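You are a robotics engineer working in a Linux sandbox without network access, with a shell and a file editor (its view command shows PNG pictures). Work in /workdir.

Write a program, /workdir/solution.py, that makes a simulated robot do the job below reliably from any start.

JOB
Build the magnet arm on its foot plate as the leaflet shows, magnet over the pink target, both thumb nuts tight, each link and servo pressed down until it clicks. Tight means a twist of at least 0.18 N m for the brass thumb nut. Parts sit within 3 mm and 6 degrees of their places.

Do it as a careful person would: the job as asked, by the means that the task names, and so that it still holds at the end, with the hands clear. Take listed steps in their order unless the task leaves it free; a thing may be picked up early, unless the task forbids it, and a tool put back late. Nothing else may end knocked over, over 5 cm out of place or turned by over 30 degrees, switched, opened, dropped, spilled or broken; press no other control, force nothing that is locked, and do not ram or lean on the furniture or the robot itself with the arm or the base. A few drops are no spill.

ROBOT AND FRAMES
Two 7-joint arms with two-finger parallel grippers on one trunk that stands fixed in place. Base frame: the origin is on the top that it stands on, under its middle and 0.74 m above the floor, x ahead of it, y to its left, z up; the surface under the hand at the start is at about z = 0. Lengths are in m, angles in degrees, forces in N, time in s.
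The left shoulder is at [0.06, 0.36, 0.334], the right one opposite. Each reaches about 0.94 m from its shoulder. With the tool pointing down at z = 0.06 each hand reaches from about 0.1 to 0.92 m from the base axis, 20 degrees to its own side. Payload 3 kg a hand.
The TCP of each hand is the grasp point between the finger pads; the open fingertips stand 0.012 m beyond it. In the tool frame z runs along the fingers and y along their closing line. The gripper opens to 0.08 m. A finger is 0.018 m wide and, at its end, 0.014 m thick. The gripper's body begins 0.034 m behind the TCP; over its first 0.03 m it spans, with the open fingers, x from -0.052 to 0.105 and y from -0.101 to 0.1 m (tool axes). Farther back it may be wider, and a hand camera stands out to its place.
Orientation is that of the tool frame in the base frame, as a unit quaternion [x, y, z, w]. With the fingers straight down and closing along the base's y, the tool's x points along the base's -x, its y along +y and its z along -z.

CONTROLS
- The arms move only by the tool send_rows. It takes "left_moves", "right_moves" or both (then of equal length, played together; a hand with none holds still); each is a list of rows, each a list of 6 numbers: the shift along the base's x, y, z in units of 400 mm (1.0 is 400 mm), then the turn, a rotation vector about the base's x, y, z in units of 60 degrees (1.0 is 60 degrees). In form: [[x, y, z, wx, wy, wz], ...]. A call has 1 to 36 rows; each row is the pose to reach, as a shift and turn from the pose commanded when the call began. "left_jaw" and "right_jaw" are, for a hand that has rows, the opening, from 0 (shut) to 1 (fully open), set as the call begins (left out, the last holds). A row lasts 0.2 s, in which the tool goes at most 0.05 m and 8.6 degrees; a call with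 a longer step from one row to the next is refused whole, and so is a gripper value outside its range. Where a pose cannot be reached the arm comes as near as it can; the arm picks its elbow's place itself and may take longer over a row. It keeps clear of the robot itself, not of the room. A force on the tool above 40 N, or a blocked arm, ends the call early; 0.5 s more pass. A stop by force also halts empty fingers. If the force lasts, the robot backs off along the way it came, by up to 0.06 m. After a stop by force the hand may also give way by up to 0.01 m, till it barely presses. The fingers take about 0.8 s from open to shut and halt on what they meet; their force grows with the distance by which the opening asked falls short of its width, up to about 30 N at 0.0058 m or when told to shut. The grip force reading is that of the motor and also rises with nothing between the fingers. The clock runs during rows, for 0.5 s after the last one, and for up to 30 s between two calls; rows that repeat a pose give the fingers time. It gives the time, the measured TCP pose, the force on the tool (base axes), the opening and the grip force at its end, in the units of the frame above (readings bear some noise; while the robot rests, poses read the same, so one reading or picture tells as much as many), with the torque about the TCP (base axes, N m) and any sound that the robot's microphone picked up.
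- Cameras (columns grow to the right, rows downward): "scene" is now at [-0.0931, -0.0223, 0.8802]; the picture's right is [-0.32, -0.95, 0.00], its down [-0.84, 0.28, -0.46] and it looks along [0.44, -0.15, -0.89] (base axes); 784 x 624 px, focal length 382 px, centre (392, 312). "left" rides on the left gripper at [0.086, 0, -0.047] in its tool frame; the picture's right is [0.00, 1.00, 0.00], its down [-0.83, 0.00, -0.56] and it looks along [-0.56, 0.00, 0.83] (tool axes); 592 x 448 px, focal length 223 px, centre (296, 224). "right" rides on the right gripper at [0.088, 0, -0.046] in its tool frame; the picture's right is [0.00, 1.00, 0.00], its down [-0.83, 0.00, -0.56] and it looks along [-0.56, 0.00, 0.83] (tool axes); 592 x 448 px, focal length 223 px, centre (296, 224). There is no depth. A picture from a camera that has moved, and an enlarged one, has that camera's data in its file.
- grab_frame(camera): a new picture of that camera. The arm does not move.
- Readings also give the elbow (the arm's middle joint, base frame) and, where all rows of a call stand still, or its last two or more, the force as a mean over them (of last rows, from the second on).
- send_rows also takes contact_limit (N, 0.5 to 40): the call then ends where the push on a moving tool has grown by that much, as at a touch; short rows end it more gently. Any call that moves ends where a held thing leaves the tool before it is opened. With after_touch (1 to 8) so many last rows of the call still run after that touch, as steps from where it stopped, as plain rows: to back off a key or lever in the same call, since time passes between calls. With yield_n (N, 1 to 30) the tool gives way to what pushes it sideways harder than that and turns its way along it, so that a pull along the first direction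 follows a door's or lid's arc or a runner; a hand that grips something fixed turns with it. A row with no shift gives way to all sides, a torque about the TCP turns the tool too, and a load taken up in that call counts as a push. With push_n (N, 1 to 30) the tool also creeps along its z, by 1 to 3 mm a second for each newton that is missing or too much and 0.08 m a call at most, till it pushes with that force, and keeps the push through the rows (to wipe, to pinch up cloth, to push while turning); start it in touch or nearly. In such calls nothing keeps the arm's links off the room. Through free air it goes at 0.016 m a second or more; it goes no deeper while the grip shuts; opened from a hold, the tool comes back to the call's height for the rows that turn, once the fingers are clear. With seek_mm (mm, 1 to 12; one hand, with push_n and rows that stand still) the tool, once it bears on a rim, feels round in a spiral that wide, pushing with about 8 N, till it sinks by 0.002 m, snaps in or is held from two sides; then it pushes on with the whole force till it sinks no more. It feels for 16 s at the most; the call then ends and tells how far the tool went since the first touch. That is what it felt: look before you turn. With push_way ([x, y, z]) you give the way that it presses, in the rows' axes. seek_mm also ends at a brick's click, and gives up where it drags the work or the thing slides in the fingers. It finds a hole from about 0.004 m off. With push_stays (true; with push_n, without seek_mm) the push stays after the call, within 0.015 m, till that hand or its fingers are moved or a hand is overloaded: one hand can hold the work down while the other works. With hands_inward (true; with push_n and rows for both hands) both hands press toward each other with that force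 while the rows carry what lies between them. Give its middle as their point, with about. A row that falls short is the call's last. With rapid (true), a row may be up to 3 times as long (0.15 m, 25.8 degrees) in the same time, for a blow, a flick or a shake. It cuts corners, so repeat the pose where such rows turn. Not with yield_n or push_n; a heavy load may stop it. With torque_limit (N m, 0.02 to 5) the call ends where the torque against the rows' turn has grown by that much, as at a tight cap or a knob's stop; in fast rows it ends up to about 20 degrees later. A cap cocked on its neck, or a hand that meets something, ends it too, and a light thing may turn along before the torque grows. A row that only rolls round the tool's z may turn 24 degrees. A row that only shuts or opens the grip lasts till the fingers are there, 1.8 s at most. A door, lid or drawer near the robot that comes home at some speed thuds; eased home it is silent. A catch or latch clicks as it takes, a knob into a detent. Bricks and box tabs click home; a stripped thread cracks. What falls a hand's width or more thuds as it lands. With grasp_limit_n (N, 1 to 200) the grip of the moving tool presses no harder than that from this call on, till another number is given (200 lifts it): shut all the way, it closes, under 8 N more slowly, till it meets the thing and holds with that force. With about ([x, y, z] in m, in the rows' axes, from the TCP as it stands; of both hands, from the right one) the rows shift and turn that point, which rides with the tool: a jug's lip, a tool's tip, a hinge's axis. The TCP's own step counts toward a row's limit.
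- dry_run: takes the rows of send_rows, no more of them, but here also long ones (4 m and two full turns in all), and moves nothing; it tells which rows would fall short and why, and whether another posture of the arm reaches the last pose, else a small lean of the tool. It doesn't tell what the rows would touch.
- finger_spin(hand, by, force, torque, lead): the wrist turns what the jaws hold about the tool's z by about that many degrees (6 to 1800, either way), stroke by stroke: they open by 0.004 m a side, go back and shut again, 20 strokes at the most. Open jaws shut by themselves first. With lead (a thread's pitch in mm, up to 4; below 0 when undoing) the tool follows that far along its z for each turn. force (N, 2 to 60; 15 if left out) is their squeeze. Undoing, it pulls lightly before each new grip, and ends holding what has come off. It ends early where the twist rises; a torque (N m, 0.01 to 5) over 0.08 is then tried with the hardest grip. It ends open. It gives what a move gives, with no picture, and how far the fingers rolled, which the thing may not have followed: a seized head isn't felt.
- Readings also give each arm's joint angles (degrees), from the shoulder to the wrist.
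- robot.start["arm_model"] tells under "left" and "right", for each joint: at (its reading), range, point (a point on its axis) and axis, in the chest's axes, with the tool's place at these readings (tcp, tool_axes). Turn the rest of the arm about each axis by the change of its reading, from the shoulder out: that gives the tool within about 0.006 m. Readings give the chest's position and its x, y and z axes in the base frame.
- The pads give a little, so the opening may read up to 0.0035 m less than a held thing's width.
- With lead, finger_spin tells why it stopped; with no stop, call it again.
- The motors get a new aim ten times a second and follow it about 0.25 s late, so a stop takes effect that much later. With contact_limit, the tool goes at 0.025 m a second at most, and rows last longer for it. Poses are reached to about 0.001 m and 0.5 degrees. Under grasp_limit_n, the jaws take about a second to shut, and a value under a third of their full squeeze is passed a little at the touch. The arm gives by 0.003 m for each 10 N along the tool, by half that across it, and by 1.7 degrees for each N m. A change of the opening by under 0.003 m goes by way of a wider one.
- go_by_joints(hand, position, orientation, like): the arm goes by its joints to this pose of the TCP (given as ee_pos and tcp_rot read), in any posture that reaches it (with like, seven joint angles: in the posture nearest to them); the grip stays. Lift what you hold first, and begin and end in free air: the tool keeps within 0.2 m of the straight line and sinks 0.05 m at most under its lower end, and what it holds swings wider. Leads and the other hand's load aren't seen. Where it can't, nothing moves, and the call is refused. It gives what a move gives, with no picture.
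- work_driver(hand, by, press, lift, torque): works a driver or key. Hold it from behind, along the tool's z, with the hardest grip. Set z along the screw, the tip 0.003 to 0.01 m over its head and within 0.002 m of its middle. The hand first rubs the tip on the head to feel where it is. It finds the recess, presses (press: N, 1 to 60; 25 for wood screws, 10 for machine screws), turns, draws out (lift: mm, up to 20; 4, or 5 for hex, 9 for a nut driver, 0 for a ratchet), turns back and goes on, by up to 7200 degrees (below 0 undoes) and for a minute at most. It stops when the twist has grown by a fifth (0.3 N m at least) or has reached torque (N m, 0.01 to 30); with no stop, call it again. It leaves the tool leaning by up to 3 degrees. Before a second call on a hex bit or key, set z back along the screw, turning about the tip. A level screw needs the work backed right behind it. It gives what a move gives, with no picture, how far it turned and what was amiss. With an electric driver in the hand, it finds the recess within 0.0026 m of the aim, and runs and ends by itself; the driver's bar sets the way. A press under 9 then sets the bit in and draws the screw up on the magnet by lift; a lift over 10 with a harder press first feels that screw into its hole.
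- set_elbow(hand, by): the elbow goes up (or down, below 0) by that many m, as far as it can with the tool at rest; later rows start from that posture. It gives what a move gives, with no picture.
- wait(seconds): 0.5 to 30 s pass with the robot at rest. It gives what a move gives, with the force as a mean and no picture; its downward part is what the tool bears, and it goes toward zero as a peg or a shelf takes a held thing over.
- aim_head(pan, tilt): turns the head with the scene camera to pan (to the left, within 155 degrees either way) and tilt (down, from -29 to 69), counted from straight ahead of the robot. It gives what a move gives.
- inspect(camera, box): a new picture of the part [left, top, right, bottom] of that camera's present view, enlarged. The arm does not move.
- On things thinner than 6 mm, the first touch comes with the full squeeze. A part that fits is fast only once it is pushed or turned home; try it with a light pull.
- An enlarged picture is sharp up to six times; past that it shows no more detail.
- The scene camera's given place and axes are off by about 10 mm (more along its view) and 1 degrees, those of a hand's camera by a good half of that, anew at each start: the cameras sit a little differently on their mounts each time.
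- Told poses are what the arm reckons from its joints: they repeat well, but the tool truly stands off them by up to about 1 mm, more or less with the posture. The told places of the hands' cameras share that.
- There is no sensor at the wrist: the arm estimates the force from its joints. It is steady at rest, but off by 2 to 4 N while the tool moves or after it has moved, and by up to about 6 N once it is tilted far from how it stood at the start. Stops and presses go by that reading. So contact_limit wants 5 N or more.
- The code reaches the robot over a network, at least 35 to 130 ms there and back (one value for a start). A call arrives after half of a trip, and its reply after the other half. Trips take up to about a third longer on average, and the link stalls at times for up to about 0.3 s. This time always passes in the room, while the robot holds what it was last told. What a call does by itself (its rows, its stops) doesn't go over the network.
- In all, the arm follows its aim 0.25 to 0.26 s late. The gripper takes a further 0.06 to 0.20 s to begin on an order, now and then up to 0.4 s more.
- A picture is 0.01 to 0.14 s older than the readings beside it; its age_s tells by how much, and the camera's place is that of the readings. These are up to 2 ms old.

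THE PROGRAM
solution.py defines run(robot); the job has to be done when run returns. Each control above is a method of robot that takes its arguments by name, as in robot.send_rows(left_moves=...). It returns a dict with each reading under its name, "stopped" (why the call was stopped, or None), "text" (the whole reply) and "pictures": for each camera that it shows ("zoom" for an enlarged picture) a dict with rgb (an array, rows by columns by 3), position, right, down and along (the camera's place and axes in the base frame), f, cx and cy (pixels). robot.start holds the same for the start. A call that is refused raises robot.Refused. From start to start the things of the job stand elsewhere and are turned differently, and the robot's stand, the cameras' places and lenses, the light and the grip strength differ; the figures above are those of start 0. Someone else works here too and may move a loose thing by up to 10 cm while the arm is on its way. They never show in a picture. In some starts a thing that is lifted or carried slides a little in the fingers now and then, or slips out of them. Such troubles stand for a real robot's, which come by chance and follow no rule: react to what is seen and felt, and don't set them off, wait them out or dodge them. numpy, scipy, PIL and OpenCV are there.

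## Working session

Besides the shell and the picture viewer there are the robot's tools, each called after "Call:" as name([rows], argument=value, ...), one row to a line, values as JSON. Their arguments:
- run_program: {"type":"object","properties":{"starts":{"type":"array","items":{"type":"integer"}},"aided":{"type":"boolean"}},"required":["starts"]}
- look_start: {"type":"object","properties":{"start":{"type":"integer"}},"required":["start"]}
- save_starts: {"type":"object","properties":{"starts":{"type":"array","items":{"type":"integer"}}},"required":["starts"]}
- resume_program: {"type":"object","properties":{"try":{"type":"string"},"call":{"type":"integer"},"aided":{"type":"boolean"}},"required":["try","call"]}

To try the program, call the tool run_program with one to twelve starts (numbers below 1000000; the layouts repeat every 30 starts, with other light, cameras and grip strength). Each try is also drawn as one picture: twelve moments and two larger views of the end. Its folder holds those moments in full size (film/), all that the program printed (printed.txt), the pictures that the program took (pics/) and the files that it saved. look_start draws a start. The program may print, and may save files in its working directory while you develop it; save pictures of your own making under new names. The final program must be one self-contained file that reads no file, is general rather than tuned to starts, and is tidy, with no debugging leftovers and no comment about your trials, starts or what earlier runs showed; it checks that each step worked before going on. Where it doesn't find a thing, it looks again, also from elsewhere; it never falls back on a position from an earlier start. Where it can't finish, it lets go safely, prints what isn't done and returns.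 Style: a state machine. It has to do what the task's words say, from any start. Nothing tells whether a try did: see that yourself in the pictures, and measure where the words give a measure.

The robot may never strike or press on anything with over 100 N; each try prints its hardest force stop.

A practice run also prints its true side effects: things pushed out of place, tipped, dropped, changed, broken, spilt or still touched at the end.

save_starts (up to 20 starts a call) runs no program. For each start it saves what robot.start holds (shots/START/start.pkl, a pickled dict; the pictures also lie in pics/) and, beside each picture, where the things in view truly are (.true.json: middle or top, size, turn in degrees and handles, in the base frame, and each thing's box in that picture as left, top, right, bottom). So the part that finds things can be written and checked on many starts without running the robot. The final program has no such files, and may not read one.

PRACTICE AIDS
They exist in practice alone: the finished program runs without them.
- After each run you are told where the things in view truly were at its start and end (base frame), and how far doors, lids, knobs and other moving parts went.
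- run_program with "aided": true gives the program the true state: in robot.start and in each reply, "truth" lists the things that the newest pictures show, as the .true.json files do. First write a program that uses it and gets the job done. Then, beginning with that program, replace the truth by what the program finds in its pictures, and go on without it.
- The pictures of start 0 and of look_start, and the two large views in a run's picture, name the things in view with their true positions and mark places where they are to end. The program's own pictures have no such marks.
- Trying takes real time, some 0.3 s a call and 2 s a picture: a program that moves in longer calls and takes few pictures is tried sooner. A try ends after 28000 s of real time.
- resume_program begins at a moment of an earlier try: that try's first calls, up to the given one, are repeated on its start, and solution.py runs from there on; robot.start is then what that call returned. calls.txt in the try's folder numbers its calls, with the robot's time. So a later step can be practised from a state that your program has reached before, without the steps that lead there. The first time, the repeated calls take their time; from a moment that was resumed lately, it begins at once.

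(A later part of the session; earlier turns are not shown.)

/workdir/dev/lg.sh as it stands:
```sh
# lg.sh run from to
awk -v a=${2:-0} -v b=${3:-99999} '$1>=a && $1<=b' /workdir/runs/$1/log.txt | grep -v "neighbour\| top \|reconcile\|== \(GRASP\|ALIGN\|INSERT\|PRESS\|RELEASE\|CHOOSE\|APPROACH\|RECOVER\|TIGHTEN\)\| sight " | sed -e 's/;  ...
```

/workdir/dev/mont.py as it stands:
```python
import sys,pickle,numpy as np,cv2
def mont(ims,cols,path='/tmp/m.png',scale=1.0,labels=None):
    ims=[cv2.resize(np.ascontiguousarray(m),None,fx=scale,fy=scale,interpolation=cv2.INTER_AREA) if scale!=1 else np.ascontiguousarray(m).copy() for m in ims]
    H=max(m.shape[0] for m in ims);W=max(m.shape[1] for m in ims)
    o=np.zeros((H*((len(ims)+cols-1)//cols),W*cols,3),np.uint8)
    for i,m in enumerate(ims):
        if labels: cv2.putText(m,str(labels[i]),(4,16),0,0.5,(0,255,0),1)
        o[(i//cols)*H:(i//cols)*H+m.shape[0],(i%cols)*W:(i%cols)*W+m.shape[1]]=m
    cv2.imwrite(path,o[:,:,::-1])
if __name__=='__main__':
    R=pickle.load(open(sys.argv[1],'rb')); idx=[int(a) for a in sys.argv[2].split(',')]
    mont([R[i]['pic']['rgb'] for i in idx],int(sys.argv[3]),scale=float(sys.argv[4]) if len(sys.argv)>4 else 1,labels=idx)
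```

Call:
run_program(starts=[188,189,190,191,192,193,194,195,196,197,198,199], aided=true)

```text
start 188: the program ran to its end; ended at 1163 s after 743 calls; force stops 0; side effects: none; picture: runs/037_start188/film.png
truly, at the start (base frame, m): base servo middle [0.162, -0.043, 0.024], turned -122.0 degrees; red magnet coil middle [0.316, 0.316, 0.027], turned -8.0 degrees; steel magnet core middle [0.214, -0.3, 0.047], turned 64.0 degrees; brass thumb nut middle [0.228, 0.131, 0.008], turned 146.0 degrees; brass thumb nut middle [0.228, 0.206, 0.008], turned 152.0 degrees; grey turntable middle [0.384, 0.327, 0.011], turned -65.0 degrees; shoulder servo middle [0.174, 0.051, 0.026], turned 0.0 degrees; red link middle [0.389, -0.203, 0.055], turned -173.0 degrees; elbow servo middle [0.311, -0.199, 0.021], turned -180.0 degrees; yellow link middle [0.258, -0.052, 0.018], turned -89.0 degrees; blue magnet bracket middle [0.448, -0.147, 0.006], turned 79.0 degrees; magnet arm leaflet middle [0.609, -0.014, 0.133], turned -90.0 degrees; gear drive leaflet middle [0.593, 0.45, 0.133], turned -90.0 degrees
truly, at the end (base frame, m): base servo middle [0.354, 0.031, 0.037], turned -90.0 degrees; red magnet coil middle [0.352, -0.106, 0.227], turned 62.0 degrees; steel magnet core middle [0.352, -0.106, 0.222], turned -60.0 degrees; brass thumb nut middle [0.354, 0.073, 0.057], turned 167.0 degrees; brass thumb nut middle [0.354, -0.013, 0.057], turned -178.0 degrees; grey turntable middle [0.354, 0.031, 0.064], turned -90.0 degrees; shoulder servo middle [0.354, 0.031, 0.088], turned -90.0 degrees; red link middle [0.354, 0.03, 0.143], turned -90.0 degrees; elbow servo middle [0.354, 0.03, 0.207], turned -90.0 degrees; yellow link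 middle [0.354, -0.011, 0.225], turned -90.0 degrees; blue magnet bracket middle [0.353, -0.088, 0.237], turned -92.0 degrees
The magnet arm is built.
base [76 the base servo is not where it was] base brass brass grey shoulder red elbow MOVE-yellow yellow blue <climb> [509 the blue magnet bracket slipped out of the right hand] MOVE-blue [522 the blue magnet bracket is not where it was] MOVE-blue MOVE-blue [535 the blue magnet bracket is not where it was] blue red <swing> [588 the red magnet coil slipped out of the right hand] red steel steel <swing> [645 the steel magnet core slipped out of the left hand] TUG-steel [662 the steel magnet core is not where it was] TUG-steel TUG-steel steel | built 11 t 1163 calls 743 cpu 291 mem 236

start 189: the program ran to its end; ended at 924 s after 654 calls; force stops 0; side effects: none; picture: runs/037_start189/film.png
truly, at the start (base frame, m): base servo middle [0.089, -0.142, 0.024], turned -56.0 degrees; red magnet coil middle [0.223, 0.038, 0.027], turned -1.0 degrees; steel magnet core middle [0.254, -0.483, 0.047], turned 84.0 degrees; brass thumb nut middle [0.129, 0.029, 0.008], turned 32.0 degrees; brass thumb nut middle [0.22, -0.29, 0.008], turned -145.0 degrees; grey turntable middle [0.446, -0.129, 0.011], turned 79.0 degrees; shoulder servo middle [0.244, -0.022, 0.026], turned -9.0 degrees; red link middle [0.517, -0.517, 0.055], turned 132.0 degrees; elbow servo middle [0.294, -0.399, 0.021], turned -24.0 degrees; yellow link middle [0.216, -0.203, 0.018], turned 149.0 degrees; blue magnet bracket middle [0.359, -0.68, 0.006], turned -75.0 degrees; magnet arm leaflet middle [0.608, -0.195, 0.133], turned -92.0 degrees; drilled wood block middle [0.254, -0.483, 0.025], turned -96.0 degrees; gear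 drive leaflet middle [0.593, 0.25, 0.133], turned -90.0 degrees
truly, at the end (base frame, m): base servo middle [0.355, -0.17, 0.036], turned 90.0 degrees; red magnet coil middle [0.355, -0.307, 0.227], turned -138.0 degrees; steel magnet core middle [0.355, -0.307, 0.222], turned 150.0 degrees; brass thumb nut middle [0.354, -0.213, 0.057], turned -135.0 degrees; brass thumb nut middle [0.354, -0.127, 0.057], turned -103.0 degrees; grey turntable middle [0.355, -0.17, 0.064], turned 90.0 degrees; shoulder servo middle [0.355, -0.17, 0.088], turned -90.0 degrees; red link middle [0.355, -0.17, 0.143], turned -90.0 degrees; elbow servo middle [0.355, -0.171, 0.207], turned 90.0 degrees; yellow link middle [0.355, -0.212, 0.225], turned -90.0 degrees; blue magnet bracket middle [0.355, -0.288, 0.237], turned -90.0 degrees
The magnet arm is built.
base brass MOVE-brass brass grey shoulder <climb> [362 the shoulder servo slipped out of the right hand] shoulder red elbow yellow blue <lift> [503 the blue magnet bracket slipped out of the right hand] blue red <swing> [556 the red magnet coil slipped out of the left hand] red steel steel <climb> [615 the steel magnet core slipped out of the right hand] steel steel | built 11 t 924 calls 654 cpu 222 mem 225

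start 190: the program ran to its end; ended at 1112 s after 593 calls; force stops 0; side effects: none; picture: runs/037_start190/film.png
truly, at the start (base frame, m): base servo middle [0.137, -0.049, 0.024], turned 176.0 degrees; red magnet coil middle [0.169, 0.229, 0.027], turned -14.0 degrees; steel magnet core middle [0.222, -0.272, 0.047], turned 71.0 degrees; brass thumb nut middle [0.416, 0.372, 0.008], turned 57.0 degrees; brass thumb nut middle [0.43, 0.178, 0.008], turned -167.0 degrees; grey turntable middle [0.449, -0.072, 0.011], turned -153.0 degrees; shoulder servo middle [0.258, -0.056, 0.026], turned -60.0 degrees; red link middle [0.236, 0.026, 0.055], turned 41.0 degrees; elbow servo middle [0.338, -0.376, 0.021], turned -176.0 degrees; yellow link middle [0.198, -0.158, 0.018], turned 14.0 degrees; blue magnet bracket middle [0.346, -0.211, 0.006], turned 116.0 degrees; magnet arm leaflet middle [0.604, 0.003, 0.133], turned -91.0 degrees; drilled wood block middle [0.222, -0.272, 0.025], turned -109.0 degrees
truly, at the end (base frame, m): base servo middle [0.354, 0.03, 0.037], turned 90.0 degrees; red magnet coil middle [0.169, 0.229, 0.027], turned -14.0 degrees; steel magnet core middle [0.222, -0.272, 0.047], turned 71.0 degrees; brass thumb nut middle [0.354, -0.013, 0.057], turned -100.0 degrees; brass thumb nut middle [0.354, 0.073, 0.057], turned 38.0 degrees; grey turntable middle [0.354, 0.03, 0.064], turned -90.0 degrees; shoulder servo middle [0.354, 0.03, 0.088], turned 90.0 degrees; red link middle [0.354, 0.03, 0.143], turned -90.0 degrees; elbow servo middle [0.354, 0.03, 0.207], turned 90.0 degrees; yellow link middle [0.177, 0.091, 0.013], turned -26.0 degrees; blue magnet bracket middle [0.346, -0.211, 0.006], turned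 116.0 degrees; drilled wood block middle [0.222, -0.272, 0.025], turned -109.0 degrees
MOVE-base [77 the base servo is not where it was] MOVE-red base brass brass grey shoulder red elbow yellow <swing> [524 the yellow link slipped out of the left hand] TUG-yellow [550 no hand can bring the yellow link to its seat] [558 no hand can bring the yellow link to its seat] [565 no hand can bring the yellow link to its seat] [572 no hand can bring the yellow link to its seat] [579 no hand can bring the yellow link to its seat] [586 no hand can bring the yellow link to its seat] [593 no hand can bring the yellow link to its seat] | built 7 t 1110 calls 593 cpu 831 mem 222

start 191: the program ran to its end; ended at 798 s after 569 calls; force stops 0; side effects: none; picture: runs/037_start191/film.png
truly, at the start (base frame, m): base servo middle [0.152, 0.03, 0.024], turned 3.0 degrees; red magnet coil middle [0.31, 0.026, 0.027], turned 52.0 degrees; steel magnet core middle [0.328, -0.52, 0.047], turned 74.0 degrees; brass thumb nut middle [0.309, -0.039, 0.008], turned -55.0 degrees; brass thumb nut middle [0.26, -0.217, 0.008], turned 119.0 degrees; grey turntable middle [0.186, -0.142, 0.011], turned -17.0 degrees; shoulder servo middle [0.08, 0.124, 0.026], turned -121.0 degrees; red link middle [0.465, -0.59, 0.055], turned -76.0 degrees; elbow servo middle [0.432, -0.295, 0.021], turned -146.0 degrees; yellow link middle [0.254, -0.423, 0.018], turned 20.0 degrees; blue magnet bracket middle [0.395, -0.424, 0.006], turned -103.0 degrees; magnet arm leaflet middle [0.595, -0.221, 0.133], turned -97.0 degrees; drilled wood block middle [0.328, -0.52, 0.025], turned -106.0 degrees; gear drive leaflet middle [0.593, 0.25, 0.133], turned -90.0 degrees
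truly, at the end (base frame, m): base servo middle [0.354, -0.17, 0.037], turned -90.0 degrees; red magnet coil middle [0.354, -0.307, 0.227], turned -67.0 degrees; steel magnet core middle [0.354, -0.307, 0.222], turned 91.0 degrees; brass thumb nut middle [0.354, -0.213, 0.057], turned -51.0 degrees; brass thumb nut middle [0.354, -0.127, 0.057], turned -30.0 degrees; grey turntable middle [0.354, -0.17, 0.064], turned 89.0 degrees; shoulder servo middle [0.354, -0.17, 0.088], turned 90.0 degrees; red link middle [0.354, -0.171, 0.143], turned 90.0 degrees; elbow servo middle [0.354, -0.171, 0.207], turned 90.0 degrees; yellow link middle [0.354, -0.212, 0.225], turned -90.0 degrees; blue magnet bracket middle [0.354, -0.288, 0.237], turned -89.0 degrees
The magnet arm is built.
base brass brass grey shoulder red elbow MOVE-yellow yellow blue <swing> [456 the blue magnet bracket slipped out of the right hand] blue red <lift> [503 the red magnet coil slipped out of the left hand] red steel | built 11 t 797 calls 569 cpu 194 mem 221

start 192: the program ran to its end; ended at 820 s after 569 calls; force stops 0; side effects: none; picture: runs/037_start192/film.png
truly, at the start (base frame, m): base servo middle [0.208, -0.021, 0.024], turned -74.0 degrees; red magnet coil middle [0.306, 0.149, 0.027], turned 173.0 degrees; steel magnet core middle [0.4, -0.355, 0.047], turned 72.0 degrees; brass thumb nut middle [0.451, 0.129, 0.008], turned 35.0 degrees; brass thumb nut middle [0.233, -0.231, 0.008], turned -168.0 degrees; grey turntable middle [0.074, 0.161, 0.011], turned -53.0 degrees; shoulder servo middle [0.246, 0.22, 0.026], turned -27.0 degrees; red link middle [0.114, -0.215, 0.055], turned -102.0 degrees; elbow servo middle [0.276, -0.305, 0.021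], turned 97.0 degrees; yellow link middle [0.452, -0.18, 0.018], turned -112.0 degrees; blue magnet bracket middle [0.237, -0.155, 0.006], turned -114.0 degrees; magnet arm leaflet middle [0.609, -0.032, 0.133], turned -89.0 degrees; drilled wood block middle [0.4, -0.355, 0.025], turned -108.0 degrees
truly, at the end (base frame, m): base servo middle [0.354, 0.029, 0.037], turned -90.0 degrees; red magnet coil middle [0.353, -0.109, 0.227], turned -67.0 degrees; steel magnet core middle [0.353, -0.109, 0.222], turned -150.0 degrees; brass thumb nut middle [0.354, 0.073, 0.057], turned -119.0 degrees; brass thumb nut middle [0.354, -0.013, 0.057], turned 38.0 degrees; grey turntable middle [0.354, 0.029, 0.064], turned -89.0 degrees; shoulder servo middle [0.354, 0.029, 0.088], turned 90.0 degrees; red link middle [0.354, 0.029, 0.143], turned -90.0 degrees; elbow servo middle [0.354, 0.029, 0.207], turned 90.0 degrees; yellow link middle [0.354, -0.012, 0.225], turned -90.0 degrees; blue magnet bracket middle [0.353, -0.089, 0.237], turned -90.0 degrees
The magnet arm is built.
base brass brass grey shoulder red elbow MOVE-yellow yellow blue <swing> [475 the blue magnet bracket slipped out of the left hand] blue red steel | built 11 t 820 calls 569 cpu 172 mem 218

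start 193: the program ran to its end; ended at 1076 s after 600 calls; force stops 0; side effects: arm bracket is still touched; picture: runs/037_start193/film.png
truly, at the start (base frame, m): base servo middle [0.367, 0.337, 0.024], turned -178.0 degrees; red magnet coil middle [0.31, 0.228, 0.027], turned 172.0 degrees; steel magnet core middle [0.308, -0.335, 0.047], turned 93.0 degrees; brass thumb nut middle [0.383, 0.27, 0.008], turned 84.0 degrees; brass thumb nut middle [0.259, 0.186, 0.008], turned -49.0 degrees; grey turntable middle [0.342, 0.477, 0.011], turned -118.0 degrees; shoulder servo middle [0.263, 0.306, 0.026], turned -12.0 degrees; red link middle [0.331, -0.268, 0.055], turned -71.0 degrees; elbow servo middle [0.226, -0.043, 0.021], turned 85.0 degrees; yellow link middle [0.032, 0.187, 0.018], turned 17.0 degrees; blue magnet bracket middle [0.418, -0.166, 0.006], turned -174.0 degrees; gear drive leaflet middle [0.593, 0.5, 0.133], turned -90.0 degrees; magnet arm leaflet middle [0.588, -0.059, 0.133], turned -86.0 degrees
truly, at the end (base frame, m): base servo middle [0.354, 0.081, 0.037], turned 90.0 degrees; red magnet coil middle [0.31, 0.228, 0.027], turned 172.0 degrees; steel magnet core middle [0.308, -0.335, 0.047], turned 93.0 degrees; brass thumb nut middle [0.354, 0.123, 0.057], turned 108.0 degrees; brass thumb nut middle [0.354, 0.037, 0.057], turned -23.0 degrees; grey turntable middle [0.354, 0.081, 0.064], turned -90.0 degrees; shoulder servo middle [0.354, 0.081, 0.088], turned 90.0 degrees; red link middle [0.354, 0.08, 0.143], turned -90.0 degrees; elbow servo middle [0.354, 0.08, 0.207], turned 90.0 degrees; yellow link middle [0.354, 0.039, 0.225], turned -90.0 degrees; blue magnet bracket middle [0.354,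 -0.036, 0.297], turned -90.0 degrees; magnet arm leaflet middle [0.594, -0.061, 0.133], turned -87.0 degrees; drilled wood block middle [0.308, -0.335, 0.025], turned -87.0 degrees
base brass brass grey shoulder red elbow MOVE-yellow yellow blue <swing> [468 the blue magnet bracket slipped out of the right hand] TUG-blue [484 the left hand cannot get to the blue magnet bracket this way] TUG-blue [511 no hand can bring the blue magnet bracket to its seat] [515 no hand can bring the blue magnet bracket to its seat] TUG-blue TUG-blue blue [599 the blue magnet bracket does not click] [600 the right hand cannot reach the goal with this grip] [600 the right hand cannot reach the goal with this grip] [600 the right hand cannot reach the goal with this grip] | built 8 t 1076 calls 600 cpu 566 mem 219

start 194: the program ran to its end; ended at 1095 s after 709 calls; force stops 0; side effects: none; picture: runs/037_start194/film.png
truly, at the start (base frame, m): base servo middle [0.205, 0.076, 0.024], turned -14.0 degrees; red magnet coil middle [0.444, 0.127, 0.027], turned 116.0 degrees; steel magnet core middle [0.406, -0.333, 0.047], turned 84.0 degrees; brass thumb nut middle [0.464, -0.155, 0.008], turned -171.0 degrees; brass thumb nut middle [0.408, -0.265, 0.008], turned 57.0 degrees; grey turntable middle [0.224, 0.244, 0.011], turned 149.0 degrees; shoulder servo middle [0.328, 0.183, 0.026], turned -168.0 degrees; red link middle [0.341, -0.417, 0.055], turned -82.0 degrees; elbow servo middle [0.233, -0.149, 0.021], turned 162.0 degrees; yellow link middle [0.142, -0.14, 0.018], turned -51.0 degrees; blue magnet bracket middle [0.28, -0.287, 0.006], turned -39.0 degrees; drilled wood block middle [0.406, -0.333, 0.025], turned -96.0 degrees; magnet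 arm leaflet middle [0.603, -0.088, 0.133], turned -90.0 degrees; gear drive leaflet middle [0.593, 0.4, 0.133], turned -90.0 degrees
truly, at the end (base frame, m): base servo middle [0.354, -0.019, 0.036], turned -90.0 degrees; red magnet coil middle [0.355, -0.157, 0.227], turned -11.0 degrees; steel magnet core middle [0.355, -0.157, 0.222], turned -157.0 degrees; brass thumb nut middle [0.354, 0.023, 0.057], turned -133.0 degrees; brass thumb nut middle [0.354, -0.063, 0.057], turned 67.0 degrees; grey turntable middle [0.354, -0.019, 0.064], turned 90.0 degrees; shoulder servo middle [0.354, -0.019, 0.088], turned 90.0 degrees; red link middle [0.354, -0.02, 0.143], turned 90.0 degrees; elbow servo middle [0.354, -0.02, 0.207], turned 90.0 degrees; yellow link middle [0.354, -0.061, 0.225], turned -90.0 degrees; blue magnet bracket middle [0.354, -0.137, 0.237], turned -90.0 degrees
The magnet arm is built.
base brass MOVE-brass brass grey shoulder red elbow yellow blue <swing> [481 the blue magnet bracket slipped out of the left hand] TUG-blue TUG-blue blue red <hover> [578 the red magnet coil slipped out of the left hand] red steel steel <swing> [618 the steel magnet core slipped out of the right hand] TUG-steel steel | built 11 t 1094 calls 709 cpu 321 mem 229

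start 195: the program ran to its end; ended at 1007 s after 692 calls; force stops 0; side effects: none; picture: runs/037_start195/film.png
truly, at the start (base frame, m): base servo middle [0.175, 0.122, 0.024], turned -57.0 degrees; red magnet coil middle [0.362, 0.194, 0.027], turned 13.0 degrees; steel magnet core middle [0.324, -0.385, 0.047], turned 61.0 degrees; brass thumb nut middle [0.469, 0.193, 0.008], turned 63.0 degrees; brass thumb nut middle [0.202, -0.211, 0.008], turned -40.0 degrees; grey turntable middle [0.191, 0.306, 0.011], turned 4.0 degrees; shoulder servo middle [0.31, 0.291, 0.026], turned 29.0 degrees; red link middle [0.412, -0.263, 0.055], turned -82.0 degrees; elbow servo middle [0.443, -0.141, 0.021], turned -143.0 degrees; yellow link middle [0.174, -0.004, 0.018], turned 22.0 degrees; blue magnet bracket middle [0.092, -0.199, 0.006], turned -102.0 degrees; magnet arm leaflet middle [0.59, -0.059, 0.133], turned -88.0 degrees; drilled wood block middle [0.324, -0.385, 0.025], turned -119.0 degrees
truly, at the end (base frame, m): base servo middle [0.355, 0.031, 0.036], turned 90.0 degrees; red magnet coil middle [0.355, -0.107, 0.227], turned -106.0 degrees; steel magnet core middle [0.355, -0.107, 0.222], turned -90.0 degrees; brass thumb nut middle [0.354, 0.073, 0.057], turned 113.0 degrees; brass thumb nut middle [0.354, -0.013, 0.057], turned 8.0 degrees; grey turntable middle [0.355, 0.031, 0.064], turned 89.0 degrees; shoulder servo middle [0.355, 0.031, 0.088], turned -90.0 degrees; red link middle [0.355, 0.03, 0.143], turned -90.0 degrees; elbow servo middle [0.355, 0.03, 0.207], turned 90.0 degrees; yellow link middle [0.355, -0.011, 0.225], turned -90.0 degrees; blue magnet bracket middle [0.355, -0.088, 0.237], turned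 -90.0 degrees
The magnet arm is built.
base brass brass grey shoulder <climb> [329 the shoulder servo slipped out of the right hand] shoulder red elbow yellow blue <swing> [467 the blue magnet bracket slipped out of the left hand] MOVE-blue blue [529 the blue magnet bracket does not click] MOVE-blue MOVE-blue blue red steel steel | built 11 t 1007 calls 692 cpu 227 mem 220

start 196: the program ran to its end; ended at 1620 s after 1055 calls; force stops 0; side effects: none; picture: runs/037_start196/film.png
truly, at the start (base frame, m): base servo middle [0.383, 0.33, 0.024], turned 157.0 degrees; red magnet coil middle [0.226, 0.32, 0.027], turned 174.0 degrees; steel magnet core middle [0.156, -0.238, 0.047], turned 115.0 degrees; brass thumb nut middle [0.33, 0.256, 0.008], turned -102.0 degrees; brass thumb nut middle [0.456, 0.054, 0.008], turned 165.0 degrees; grey turntable middle [0.242, -0.006, 0.011], turned 112.0 degrees; shoulder servo middle [0.386, 0.169, 0.026], turned -3.0 degrees; red link middle [0.425, -0.248, 0.055], turned -52.0 degrees; elbow servo middle [0.417, -0.153, 0.021], turned -154.0 degrees; yellow link middle [0.226, 0.192, 0.018], turned 10.0 degrees; blue magnet bracket middle [0.269, -0.205, 0.006], turned -17.0 degrees; gear drive leaflet middle [0.593, 0.45, 0.133], turned -90.0 degrees; magnet arm leaflet middle [0.599, -0.012, 0.133], turned -93.0 degrees; red thumb nut middle [0.224, 0.441, 0.081], turned -90.0 degrees
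truly, at the end (base frame, m): base servo middle [0.355, 0.031, 0.037], turned -90.0 degrees; red magnet coil middle [0.354, -0.106, 0.227], turned 95.0 degrees; steel magnet core middle [0.16, -0.27, 0.005], turned 122.0 degrees; brass thumb nut middle [0.354, -0.013, 0.057], turned 132.0 degrees; brass thumb nut middle [0.354, 0.073, 0.057], turned 71.0 degrees; grey turntable middle [0.355, 0.03, 0.064], turned 90.0 degrees; shoulder servo middle [0.355, 0.03, 0.088], turned -90.0 degrees; red link middle [0.355, 0.03, 0.143], turned -90.0 degrees; yellow link middle [0.354, -0.011, 0.225], turned -90.0 degrees; blue magnet bracket middle [0.354, -0.088, 0.237], turned -90.0 degrees; drilled wood block middle [0.157, -0.238, 0.025], turned -64.0 degrees
base brass brass grey shoulder red elbow yellow blue <swing> [463 the blue magnet bracket slipped out of the left hand] blue [499 the blue magnet bracket does not click] MOVE-blue MOVE-blue blue red <swing> [602 the red magnet coil slipped out of the right hand] MOVE-red red steel steel <swing> [677 the steel magnet core slipped out of the left hand] TUG-steel TUG-steel [860 the steel magnet core is not where it was] [870 no hand can bring the steel magnet core to its seat] TUG-steel [890 there is no room to grasp the steel magnet core] TUG-steel [901 the steel magnet core is not where it was] TUG-steel [991 the steel magnet core is not where it was] [1055 no hand can bring the steel magnet core to its seat] | built 10 t 1616 calls 1055 cpu 590 mem 245

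start 197: the program ran to its end; ended at 1008 s after 700 calls; force stops 0; side effects: none; picture: runs/037_start197/film.png
truly, at the start (base frame, m): base servo middle [0.123, 0.103, 0.024], turned -141.0 degrees; red magnet coil middle [0.421, 0.362, 0.027], turned 77.0 degrees; steel magnet core middle [0.313, -0.386, 0.047], turned 123.0 degrees; brass thumb nut middle [0.247, 0.187, 0.008], turned -112.0 degrees; brass thumb nut middle [0.272, 0.129, 0.008], turned -110.0 degrees; grey turntable middle [0.452, 0.103, 0.011], turned -78.0 degrees; shoulder servo middle [0.366, 0.219, 0.026], turned 147.0 degrees; red link middle [0.16, -0.084, 0.055], turned 164.0 degrees; elbow servo middle [0.164, -0.237, 0.021], turned -112.0 degrees; yellow link middle [0.195, -0.015, 0.018], turned 7.0 degrees; blue magnet bracket middle [0.455, -0.247, 0.006], turned -91.0 degrees; magnet arm leaflet middle [0.603, -0.032, 0.133], turned -90.0 degrees; drilled wood block middle [0.313, -0.386, 0.025], turned -57.0 degrees; gear drive leaflet middle [0.593, 0.45, 0.133], turned -90.0 degrees
truly, at the end (base frame, m): base servo middle [0.354, 0.03, 0.037], turned 90.0 degrees; red magnet coil middle [0.355, -0.108, 0.227], turned -42.0 degrees; steel magnet core middle [0.354, -0.108, 0.222], turned 92.0 degrees; brass thumb nut middle [0.354, -0.013, 0.057], turned -82.0 degrees; brass thumb nut middle [0.354, 0.073, 0.057], turned 128.0 degrees; grey turntable middle [0.354, 0.03, 0.064], turned 90.0 degrees; shoulder servo middle [0.354, 0.03, 0.088], turned 90.0 degrees; red link middle [0.354, 0.029, 0.143], turned 90.0 degrees; elbow servo middle [0.354, 0.029, 0.207], turned -90.0 degrees; yellow link middle [0.354, -0.012, 0.225], turned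 -90.0 degrees; blue magnet bracket middle [0.355, -0.089, 0.237], turned -89.0 degrees
The magnet arm is built.
base brass brass grey shoulder red elbow <lift> [383 the elbow servo slipped out of the left hand] elbow yellow blue <swing> [467 the blue magnet bracket slipped out of the right hand] blue red <climb> [518 the red magnet coil slipped out of the left hand] red steel steel <swing> [567 the steel magnet core slipped out of the left hand] MOVE-steel [606 the steel magnet core is not where it was] steel [636 there is no room to grasp the steel magnet core] MOVE-steel [643 the steel magnet core is not where it was] steel [657 the steel magnet core is not where it was] steel [668 there is no room to grasp the steel magnet core] steel | built 11 t 1008 calls 700 cpu 258 mem 234

start 198: the program ran to its end; ended at 782 s after 537 calls; force stops 0; side effects: none; picture: runs/037_start198/film.png
truly, at the start (base frame, m): base servo middle [0.094, -0.026, 0.024], turned -103.0 degrees; red magnet coil middle [0.27, 0.13, 0.027], turned 45.0 degrees; steel magnet core middle [0.273, -0.28, 0.047], turned 86.0 degrees; brass thumb nut middle [0.44, -0.117, 0.008], turned -121.0 degrees; brass thumb nut middle [0.446, -0.032, 0.008], turned -78.0 degrees; grey turntable middle [0.418, 0.24, 0.011], turned 139.0 degrees; shoulder servo middle [0.181, 0.272, 0.026], turned 156.0 degrees; red link middle [0.127, -0.198, 0.055], turned 169.0 degrees; elbow servo middle [0.368, -0.241, 0.021], turned -56.0 degrees; yellow link middle [0.248, -0.179, 0.018], turned 174.0 degrees; blue magnet bracket middle [0.197, -0.031, 0.006], turned -80.0 degrees; magnet arm leaflet middle [0.602, -0.001, 0.133], turned -89.0 degrees; drilled wood block middle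 [0.273, -0.28, 0.025], turned -94.0 degrees; gear drive leaflet middle [0.593, 0.45, 0.133], turned -90.0 degrees
truly, at the end (base frame, m): base servo middle [0.354, 0.03, 0.037], turned -90.0 degrees; red magnet coil middle [0.356, -0.109, 0.227], turned -45.0 degrees; steel magnet core middle [0.356, -0.109, 0.222], turned -149.0 degrees; brass thumb nut middle [0.354, 0.073, 0.057], turned -98.0 degrees; brass thumb nut middle [0.354, -0.013, 0.057], turned -50.0 degrees; grey turntable middle [0.354, 0.03, 0.064], turned -90.0 degrees; shoulder servo middle [0.354, 0.029, 0.088], turned 90.0 degrees; red link middle [0.354, 0.029, 0.143], turned -90.0 degrees; elbow servo middle [0.354, 0.029, 0.207], turned -90.0 degrees; yellow link middle [0.355, -0.012, 0.225], turned -89.0 degrees; blue magnet bracket middle [0.356, -0.089, 0.237], turned -89.0 degrees
The magnet arm is built.
base brass brass grey shoulder red elbow yellow blue <lift> [437 the blue magnet bracket slipped out of the right hand] blue red steel steel | built 11 t 782 calls 537 cpu 153 mem 221

start 199: the program ran to its end; ended at 1003 s after 627 calls; force stops 0; side effects: none; picture: runs/037_start199/film.png
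truly, at the start (base frame, m): base servo middle [0.348, 0.298, 0.024], turned 7.0 degrees; red magnet coil middle [0.229, 0.207, 0.027], turned -96.0 degrees; steel magnet core middle [0.207, -0.219, 0.047], turned 88.0 degrees; brass thumb nut middle [0.433, -0.024, 0.008], turned 174.0 degrees; brass thumb nut middle [0.406, -0.221, 0.008], turned 0.0 degrees; grey turntable middle [0.405, 0.177, 0.011], turned -40.0 degrees; shoulder servo middle [0.307, 0.153, 0.026], turned -70.0 degrees; red link middle [0.397, -0.422, 0.055], turned -126.0 degrees; elbow servo middle [0.233, -0.074, 0.021], turned -58.0 degrees; yellow link middle [0.125, -0.097, 0.018], turned -9.0 degrees; blue magnet bracket middle [0.424, -0.293, 0.006], turned -91.0 degrees; magnet arm leaflet middle [0.6, -0.057, 0.133], turned -89.0 degrees; gear drive leaflet middle [0.593, 0.45, 0.133], turned -90.0 degrees
truly, at the end (base frame, m): base servo middle [0.355, 0.03, 0.037], turned -90.0 degrees; red magnet coil middle [0.355, -0.108, 0.227], turned 174.0 degrees; steel magnet core middle [0.355, -0.108, 0.222], turned -31.0 degrees; brass thumb nut middle [0.354, -0.013, 0.057], turned -173.0 degrees; brass thumb nut middle [0.354, 0.073, 0.057], turned -152.0 degrees; grey turntable middle [0.355, 0.03, 0.064], turned 90.0 degrees; shoulder servo middle [0.355, 0.03, 0.088], turned -90.0 degrees; red link middle [0.355, 0.03, 0.143], turned -90.0 degrees; elbow servo middle [0.355, 0.03, 0.207], turned 90.0 degrees; yellow link middle [0.355, -0.012, 0.225], turned -90.0 degrees; blue magnet bracket middle [0.355, -0.088, 0.237], turned -89.0 degrees
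The magnet arm is built.
base brass brass grey shoulder red elbow [369 the elbow servo is not where it was] elbow yellow blue <lift> [446 the blue magnet bracket slipped out of the right hand] blue red steel steel <hover> [527 the steel magnet core slipped out of the left hand] TUG-steel MOVE-steel [571 the steel magnet core is not where it was] steel | built 11 t 1003 calls 627 cpu 259 mem 237
```

```bash
cd /workdir; sh dev/lg.sh 037_start193 560 600 200 | tail -40; echo; sh dev/lg.sh 037_start190 520 560 200 | tail -40
```

```text
561 1008s down off [0.687,0.181,0.638] 0.4deg F [-0.5,-1.2,0.4] T [0.23,0.03,-0.05] w 44.0
561 1008s == TUG 
562 1011s shut off [0.,0.,0.] 0.0deg F [-0.3,-0.8,0.4] T [0.21,0.06,-0.03] w 30.3 0.0332
565 1019s tugged off [-0.9,0.5,3.1] 0.3deg F [-0.6,-1.5,-1.1] T [0.25,0.07,-0.03] w 30.2
568 1024s == SEARCH 
573 1030s PLAN blue bracket right grip 1 lean 0>0 tilt 0>0>0 cost 9.2 short 0.0 caution 1.0 from [0.439,-0.153] to [0.354,-0.038,0.23]
577 1042s fit right blue bracket 0.83 n645 x4.9 tilt 0.8 err [0.768,0.421,-0.792] yaw 0.1 truetilt 180
580 1045s fit right blue bracket 0.72 n623 x6.1 tilt 0.8 err [1.2,0.2,-0.6] yaw 0.1 truetilt 180
582 1049s down off [-0.199,-0.33,-0.554] 0.2deg F [-1.8,-2.2,1.4] T [0.24,-0.07,-0.03] w 41.0
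583 1050s shut off [-0.199,-0.03,-0.354] 0.3deg F [-1.3,-2.5,1.5] T [0.26,0.,-0.07] w 29.5 0.03
588 1057s fit right blue bracket 0.75 n472 x4.8 tilt 0.5 err [0.418,-0.556,0.271] yaw 0.2 truetilt 180 moved [-0.1,0.2,-1.4,-0.2,9.6,-2.9]
588 1057s fit right yellow link 0.83 n361 x4.0 tilt 0.1 err [0.201,0.019,0.143] yaw 0.1 moved [-0.2,0.6,0.7,1.5,-0.3,-0.4]
592 1061s fit right blue bracket 0.78 n472 x7.1 tilt 0.0 err [0.54,-0.849,0.575] yaw 0.3 truetilt 180 moved [0.1,-0.,-0.3,0.,2.5,-0.1]
593 1062s over off [-0.2,-0.2,15.2] rot [-0.067,0.126,-0.234] F [-0.9,-1.,-0.4] T [0.15,-0.06,0.03] w 29.5
594 1064s send_rows {contact_limit: 6} row 6 (right hand): TOUCH
594 1064s mouth off [0.1,-0.4,9.7] rot [-0.067,0.126,-0.234] F [-0.4,-1.,0.3] T [0.1,0.04,0.03] w 29.5
595 1066s seek off [0.357,-0.023,0.484] rot [0.014,0.207,-0.234] F [-2.2,-5.4,5.8] T [0.42,-0.12,0.04] w 29.5
596 1068s push0.4 off [0.076,-0.405,0.26] rot [0.096,0.288,-0.233] F [-0.8,-5.3,6.2] T [0.38,-0.04,0.01] w 29.5
597 1070s push0.7 off [0.576,-0.205,0.26] rot [0.096,0.288,-0.233] F [-1.,-6.1,9.7] T [0.18,0.09,0.05] w 29.5
598 1072s push1 off [0.158,-0.787,-0.164] rot [0.015,0.369,-0.234] F [-0.7,-6.,11.6] T [0.28,0.02,0.05] w 29.5
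599 1073s TROUBLE the blue bracket does not click
600 1076s TROUBLE the right hand cannot reach the goal with this grip
600 1076s TROUBLE the right hand cannot reach the goal with this grip
600 1076s TROUBLE the right hand cannot reach the goal with this grip

522 776s DROP swing yellow link [0.349,-0.06,0.289]
523 777s send_rows {left_jaw: 0.505} None heard: thud
524 778s TROUBLE the yellow link slipped out of the left hand
527 783s == SEARCH 
529 783s fit left yellow link 0.21 n1503 x2.4 tilt 6.3 err [218.7,-28.8,217.1] yaw -63.8 truetilt 174 seat 1
529 783s fit left yellow link 0.19 n1483 x2.5 tilt 18.7 err [219.,-27.3,220.6] yaw -64.7 truetilt 174 seat 1
530 783s PLAN MOVE yellow link left grip LOOSE lean 11>11 tilt 175>175>175 cost 7.1 short 0.0 caution 1.0 from [0.128,0.01] to [0.178,0.091,0.031]
535 824s fit left yellow link 0.76 n1344 x2.4 tilt 174.3 err [-0.847,0.869,0.093] yaw 0.1 truetilt 174
538 829s fit left yellow link 0.71 n1214 x2.8 tilt 174.3 err [-0.64,0.722,0.471] yaw 0.1 truetilt 174
540 833s down off [-0.281,0.25,-0.471] 0.1deg F [-0.2,-0.7,0.5] T [0.,-0.06,0.16] w 42.0
540 833s == TUG 
541 836s shut off [0.,0.,0.] 0.0deg F [0.1,0.3,0.9] T [-0.11,-0.13,0.41] w 28.7 0.0306
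544 842s tugged off [-0.2,0.2,4.5] 0.5deg F [-0.4,0.8,-0.2] T [-0.08,0.,0.28] w 28.7
548 848s == SEARCH 
550 848s TROUBLE no hand can bring the yellow link to its seat
550 848s == SEARCH 
558 891s TROUBLE no hand can bring the yellow link to its seat
558 891s == SEARCH 
```

```bash
cd /workdir; sh dev/lg.sh 037_start196 677 1055 170 | grep -v "fit .* 0\.[0-2][0-9] n" | grep "PLAN\|TROUBLE\|shut\|tugged\|== \|core 0\.[4-9]" | cut -c1-170 | head -70; cat dev/ov.py
```

```text
677 986s TROUBLE the steel core slipped out of the left hand
680 991s == SEARCH 
738 1074s PLAN MOVE steel core right grip LOOSE lean 43>43 tilt 87>87>87 cost 15.5 short 0.0 caution 1.0 from [0.216,-0.245] to [0.378,-0.331,0.003]
746 1097s fit right steel core 0.65 n378 x3.8 tilt 87.0 err [0.667,0.401,0.262] yaw 27.7 truetilt 87
749 1101s fit right steel core 0.71 n370 x4.3 tilt 86.7 err [1.2,0.8,1.7] yaw 27.5 truetilt 87
751 1106s == TUG 
752 1109s shut off [0.,0.,0.] 0.0deg F [1.2,0.9,1.7] T [0.11,0.18,0.02] w 0.0 0.00656
756 1119s tugged off [0.4,0.3,3.9] 0.2deg F [0.2,1.,-0.8] T [-0.13,0.25,-0.17] w 0.0
761 1127s == SEARCH 
853 1257s PLAN MOVE steel core right grip LOOSE lean 43>43 tilt 88>88>88 cost 27.2 short 0.0 caution 0.0 from [0.199,-0.248] to [0.377,-0.268,0.003]
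860 1281s fit right steel core 0.40 n393 x4.4 tilt 87.2 err [1.3,-0.7,0.3] yaw 19.4 truetilt 87
860 1281s TROUBLE the steel core is not where it was
863 1287s == SEARCH 
870 1287s TROUBLE no hand can bring the steel core to its seat
870 1287s == SEARCH 
882 1314s PLAN MOVE steel core right grip LOOSE lean 38>38 tilt 87>87>87 cost 10.9 short 0.0 caution 1.0 from [0.315,-0.147] to [0.317,-0.289,0.003]
890 1363s fit right steel core 0.43 n191 x3.8 tilt 88.1 err [202.6,129.4,-0.8] yaw 29.6 truetilt 87
890 1363s TROUBLE there is no room to grasp the steel core
893 1370s == SEARCH 
893 1370s PLAN MOVE steel core right grip LOOSE lean -4>-4 tilt 88>88>88 cost 21.1 short 0.0 caution 1.0 from [0.32,-0.141] to [0.317,-0.29,0.004]
898 1381s fit right steel core 0.46 n253 x5.4 tilt 88.5 err [205.7,129.6,-0.3] yaw 24.4 truetilt 87
901 1384s TROUBLE the steel core is not where it was
903 1389s == SEARCH 
984 1506s PLAN MOVE steel core right grip LOOSE lean 51>51 tilt 88>88>88 cost 26.0 short 0.0 caution 0.0 from [0.199,-0.248] to [0.377,-0.268,0.003]
991 1534s TROUBLE the steel core is not where it was
994 1540s == SEARCH 
1055 1616s TROUBLE no hand can bring the steel core to its seat
import sys,glob,cv2
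from mont import mont
fs=[f for a in sys.argv[3:] for f in sorted(glob.glob(f"/workdir/runs/{a.split(':')[0]}/ov/{int(a.split(':')[1]):04d}_*{(a.split(':')+[''])[2]}*.jpg"))]
mont([cv2.imread(f)[:,:,::-1] for f in fs],int(sys.argv[1]),scale=float(sys.argv[2]),labels=[f.split('/')[-1][:-4] for f in fs])
```

```bash
cd /workdir; sed -n 96,168p src/h_space.py; ls runs/037_start193/ck | sort -n | tail -8
```

```text
            if gone == length or least < self.least:
                return least
            gone = min(length, gone + np.clip(1.5 * room, 0.009, 0.03))

    def arm_room(self, joints):
        """For many postures: how far the arm from elbow to wrist stays from the things, the table and the walls.
        Where a joint is near the end of its range, the robot lets the elbow wander."""
        points, radii = forearm_balls(*self.kinematics.chain(joints)[:2])
        things = self.tree.query(points, distance_upper_bound=0.15)[0] - 0.008
        robot = (cdist(points.reshape(-1, 3), self.robot[:, :3]) - self.robot[:, 3]).min(1).reshape(things.shape)
        wander = 2 * MM * np.maximum(0, 20 - self.kinematics.margins(joints).min(1, keepdims=True))
        walls = self.walls.room(points) - 0.015 - wander
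        return (np.min([things, robot, points[..., 2], walls], 0) - radii).min(1)

    def strain(self, joints):
        """How near postures are to the ends of their joints' ranges, or how twisted; infinite if out of range."""
        margin = self.kinematics.margins(joints)
        cost = (np.maximum(0, 12 - margin) ** 2).sum(1) / 12 + np.maximum(0, 50 - joints[:, 3]) / 2
        cost += np.abs(joints[:, [0, 2, 4]]) @ (0.01, 0.03, 0.04) + np.maximum(0, np.abs(joints[:, 4]) - 90) / 10
        return np.where(margin.min(1) > 2, cost, np.inf)

    def awkwardness(self, joints):
        """The strain of postures with what their lack of room adds; infinite where they cannot be taken."""
        room, elbow_height = self.arm_room(joints), self.kinematics.chain(joints)[0][:, 3, 2]
        cost = self.strain(joints) + 30 * np.maximum(0, 0.45 - elbow_height) + 400 * np.maximum(0, 0.02 - room)
        return np.where(room > 0, cost, np.inf)

    def postures(self, pose, like=None):
        """The postures that reach a pose with room to spare, the best first, and how awkward each is."""
        joints = self.kinematics.postures(pose)
        extra = np.zeros(len(joints)) if like is None else 0.15 * np.abs(joints - like).max(1)
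        wanted = np.argsort(self.strain(joints) + extra)[:80]
        cost = self.awkwardness(joints[wanted]) + extra[wanted] if len(wanted) else extra
        order = np.argsort(cost)[:np.isfinite(cost).sum()]
        return joints[wanted][order], cost[order]

    def nearest_posture(self, pose, like):
        return next(iter(self.postures(pose, like)[0]), None)

    def can_glide(self, pose):
        """Whether the arm has room at the end of a straight stroke from where it is."""
        return self.arm_room(self.kinematics.glide(self.arm.joints, pose)[0])[0] > -3 * MM

    def access(self, near, far, opening):
        """The best way to make the straight stroke between two tool poses, or None."""
        key = np.round(np.r_[near, far] * 2000).astype(int).tobytes(), opening
            self.known[key] = self.work_out_access(near, far, opening)

    def work_out_access(self, near, far, opening):
        room = self.stroke_room(near, far, opening)
        if room < self.least:
            return None
        at_near, cost = (found[:48:2] for found in self.postures(near))
        if not len(at_near):
            return None
        at_far, arrived = self.kinematics.glide(at_near, far)
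        cost = np.where(arrived, cost + 0.5 * self.awkwardness(at_far), np.inf)
        cost += np.maximum(0, np.abs(at_far - at_near).max(1) - 15) / 4
        if not np.isfinite(cost).any():
            return None
        return Access(cost.min() + max(0, 8 - room / MM) ** 2 / 8, far, at_far[cost.argmin()])

    def approach(self, thing, grip):
        """The stroke to a grip: along the fingers if there is room for that, else from straight above; or None."""
        pose = thing.pose @ grip.pose
        if self.hand_room(pose, grip.opening) < self.least:
            return None
        along = self.access(pose, backed(pose, 0.09), grip.opening)
        above = along or self.access(pose, raised(pose, 0.08), grip.opening)
        if along or (above and thing.is_open_above(pose, grip.opening)):
            return above
573_CHOOSE.z
580_GRASP.z
584_ALIGN.z
588_INSERT.z
595_PRESS.z
599_RECOVER.z
600_ALIGN.z
600_RECOVER.z
```

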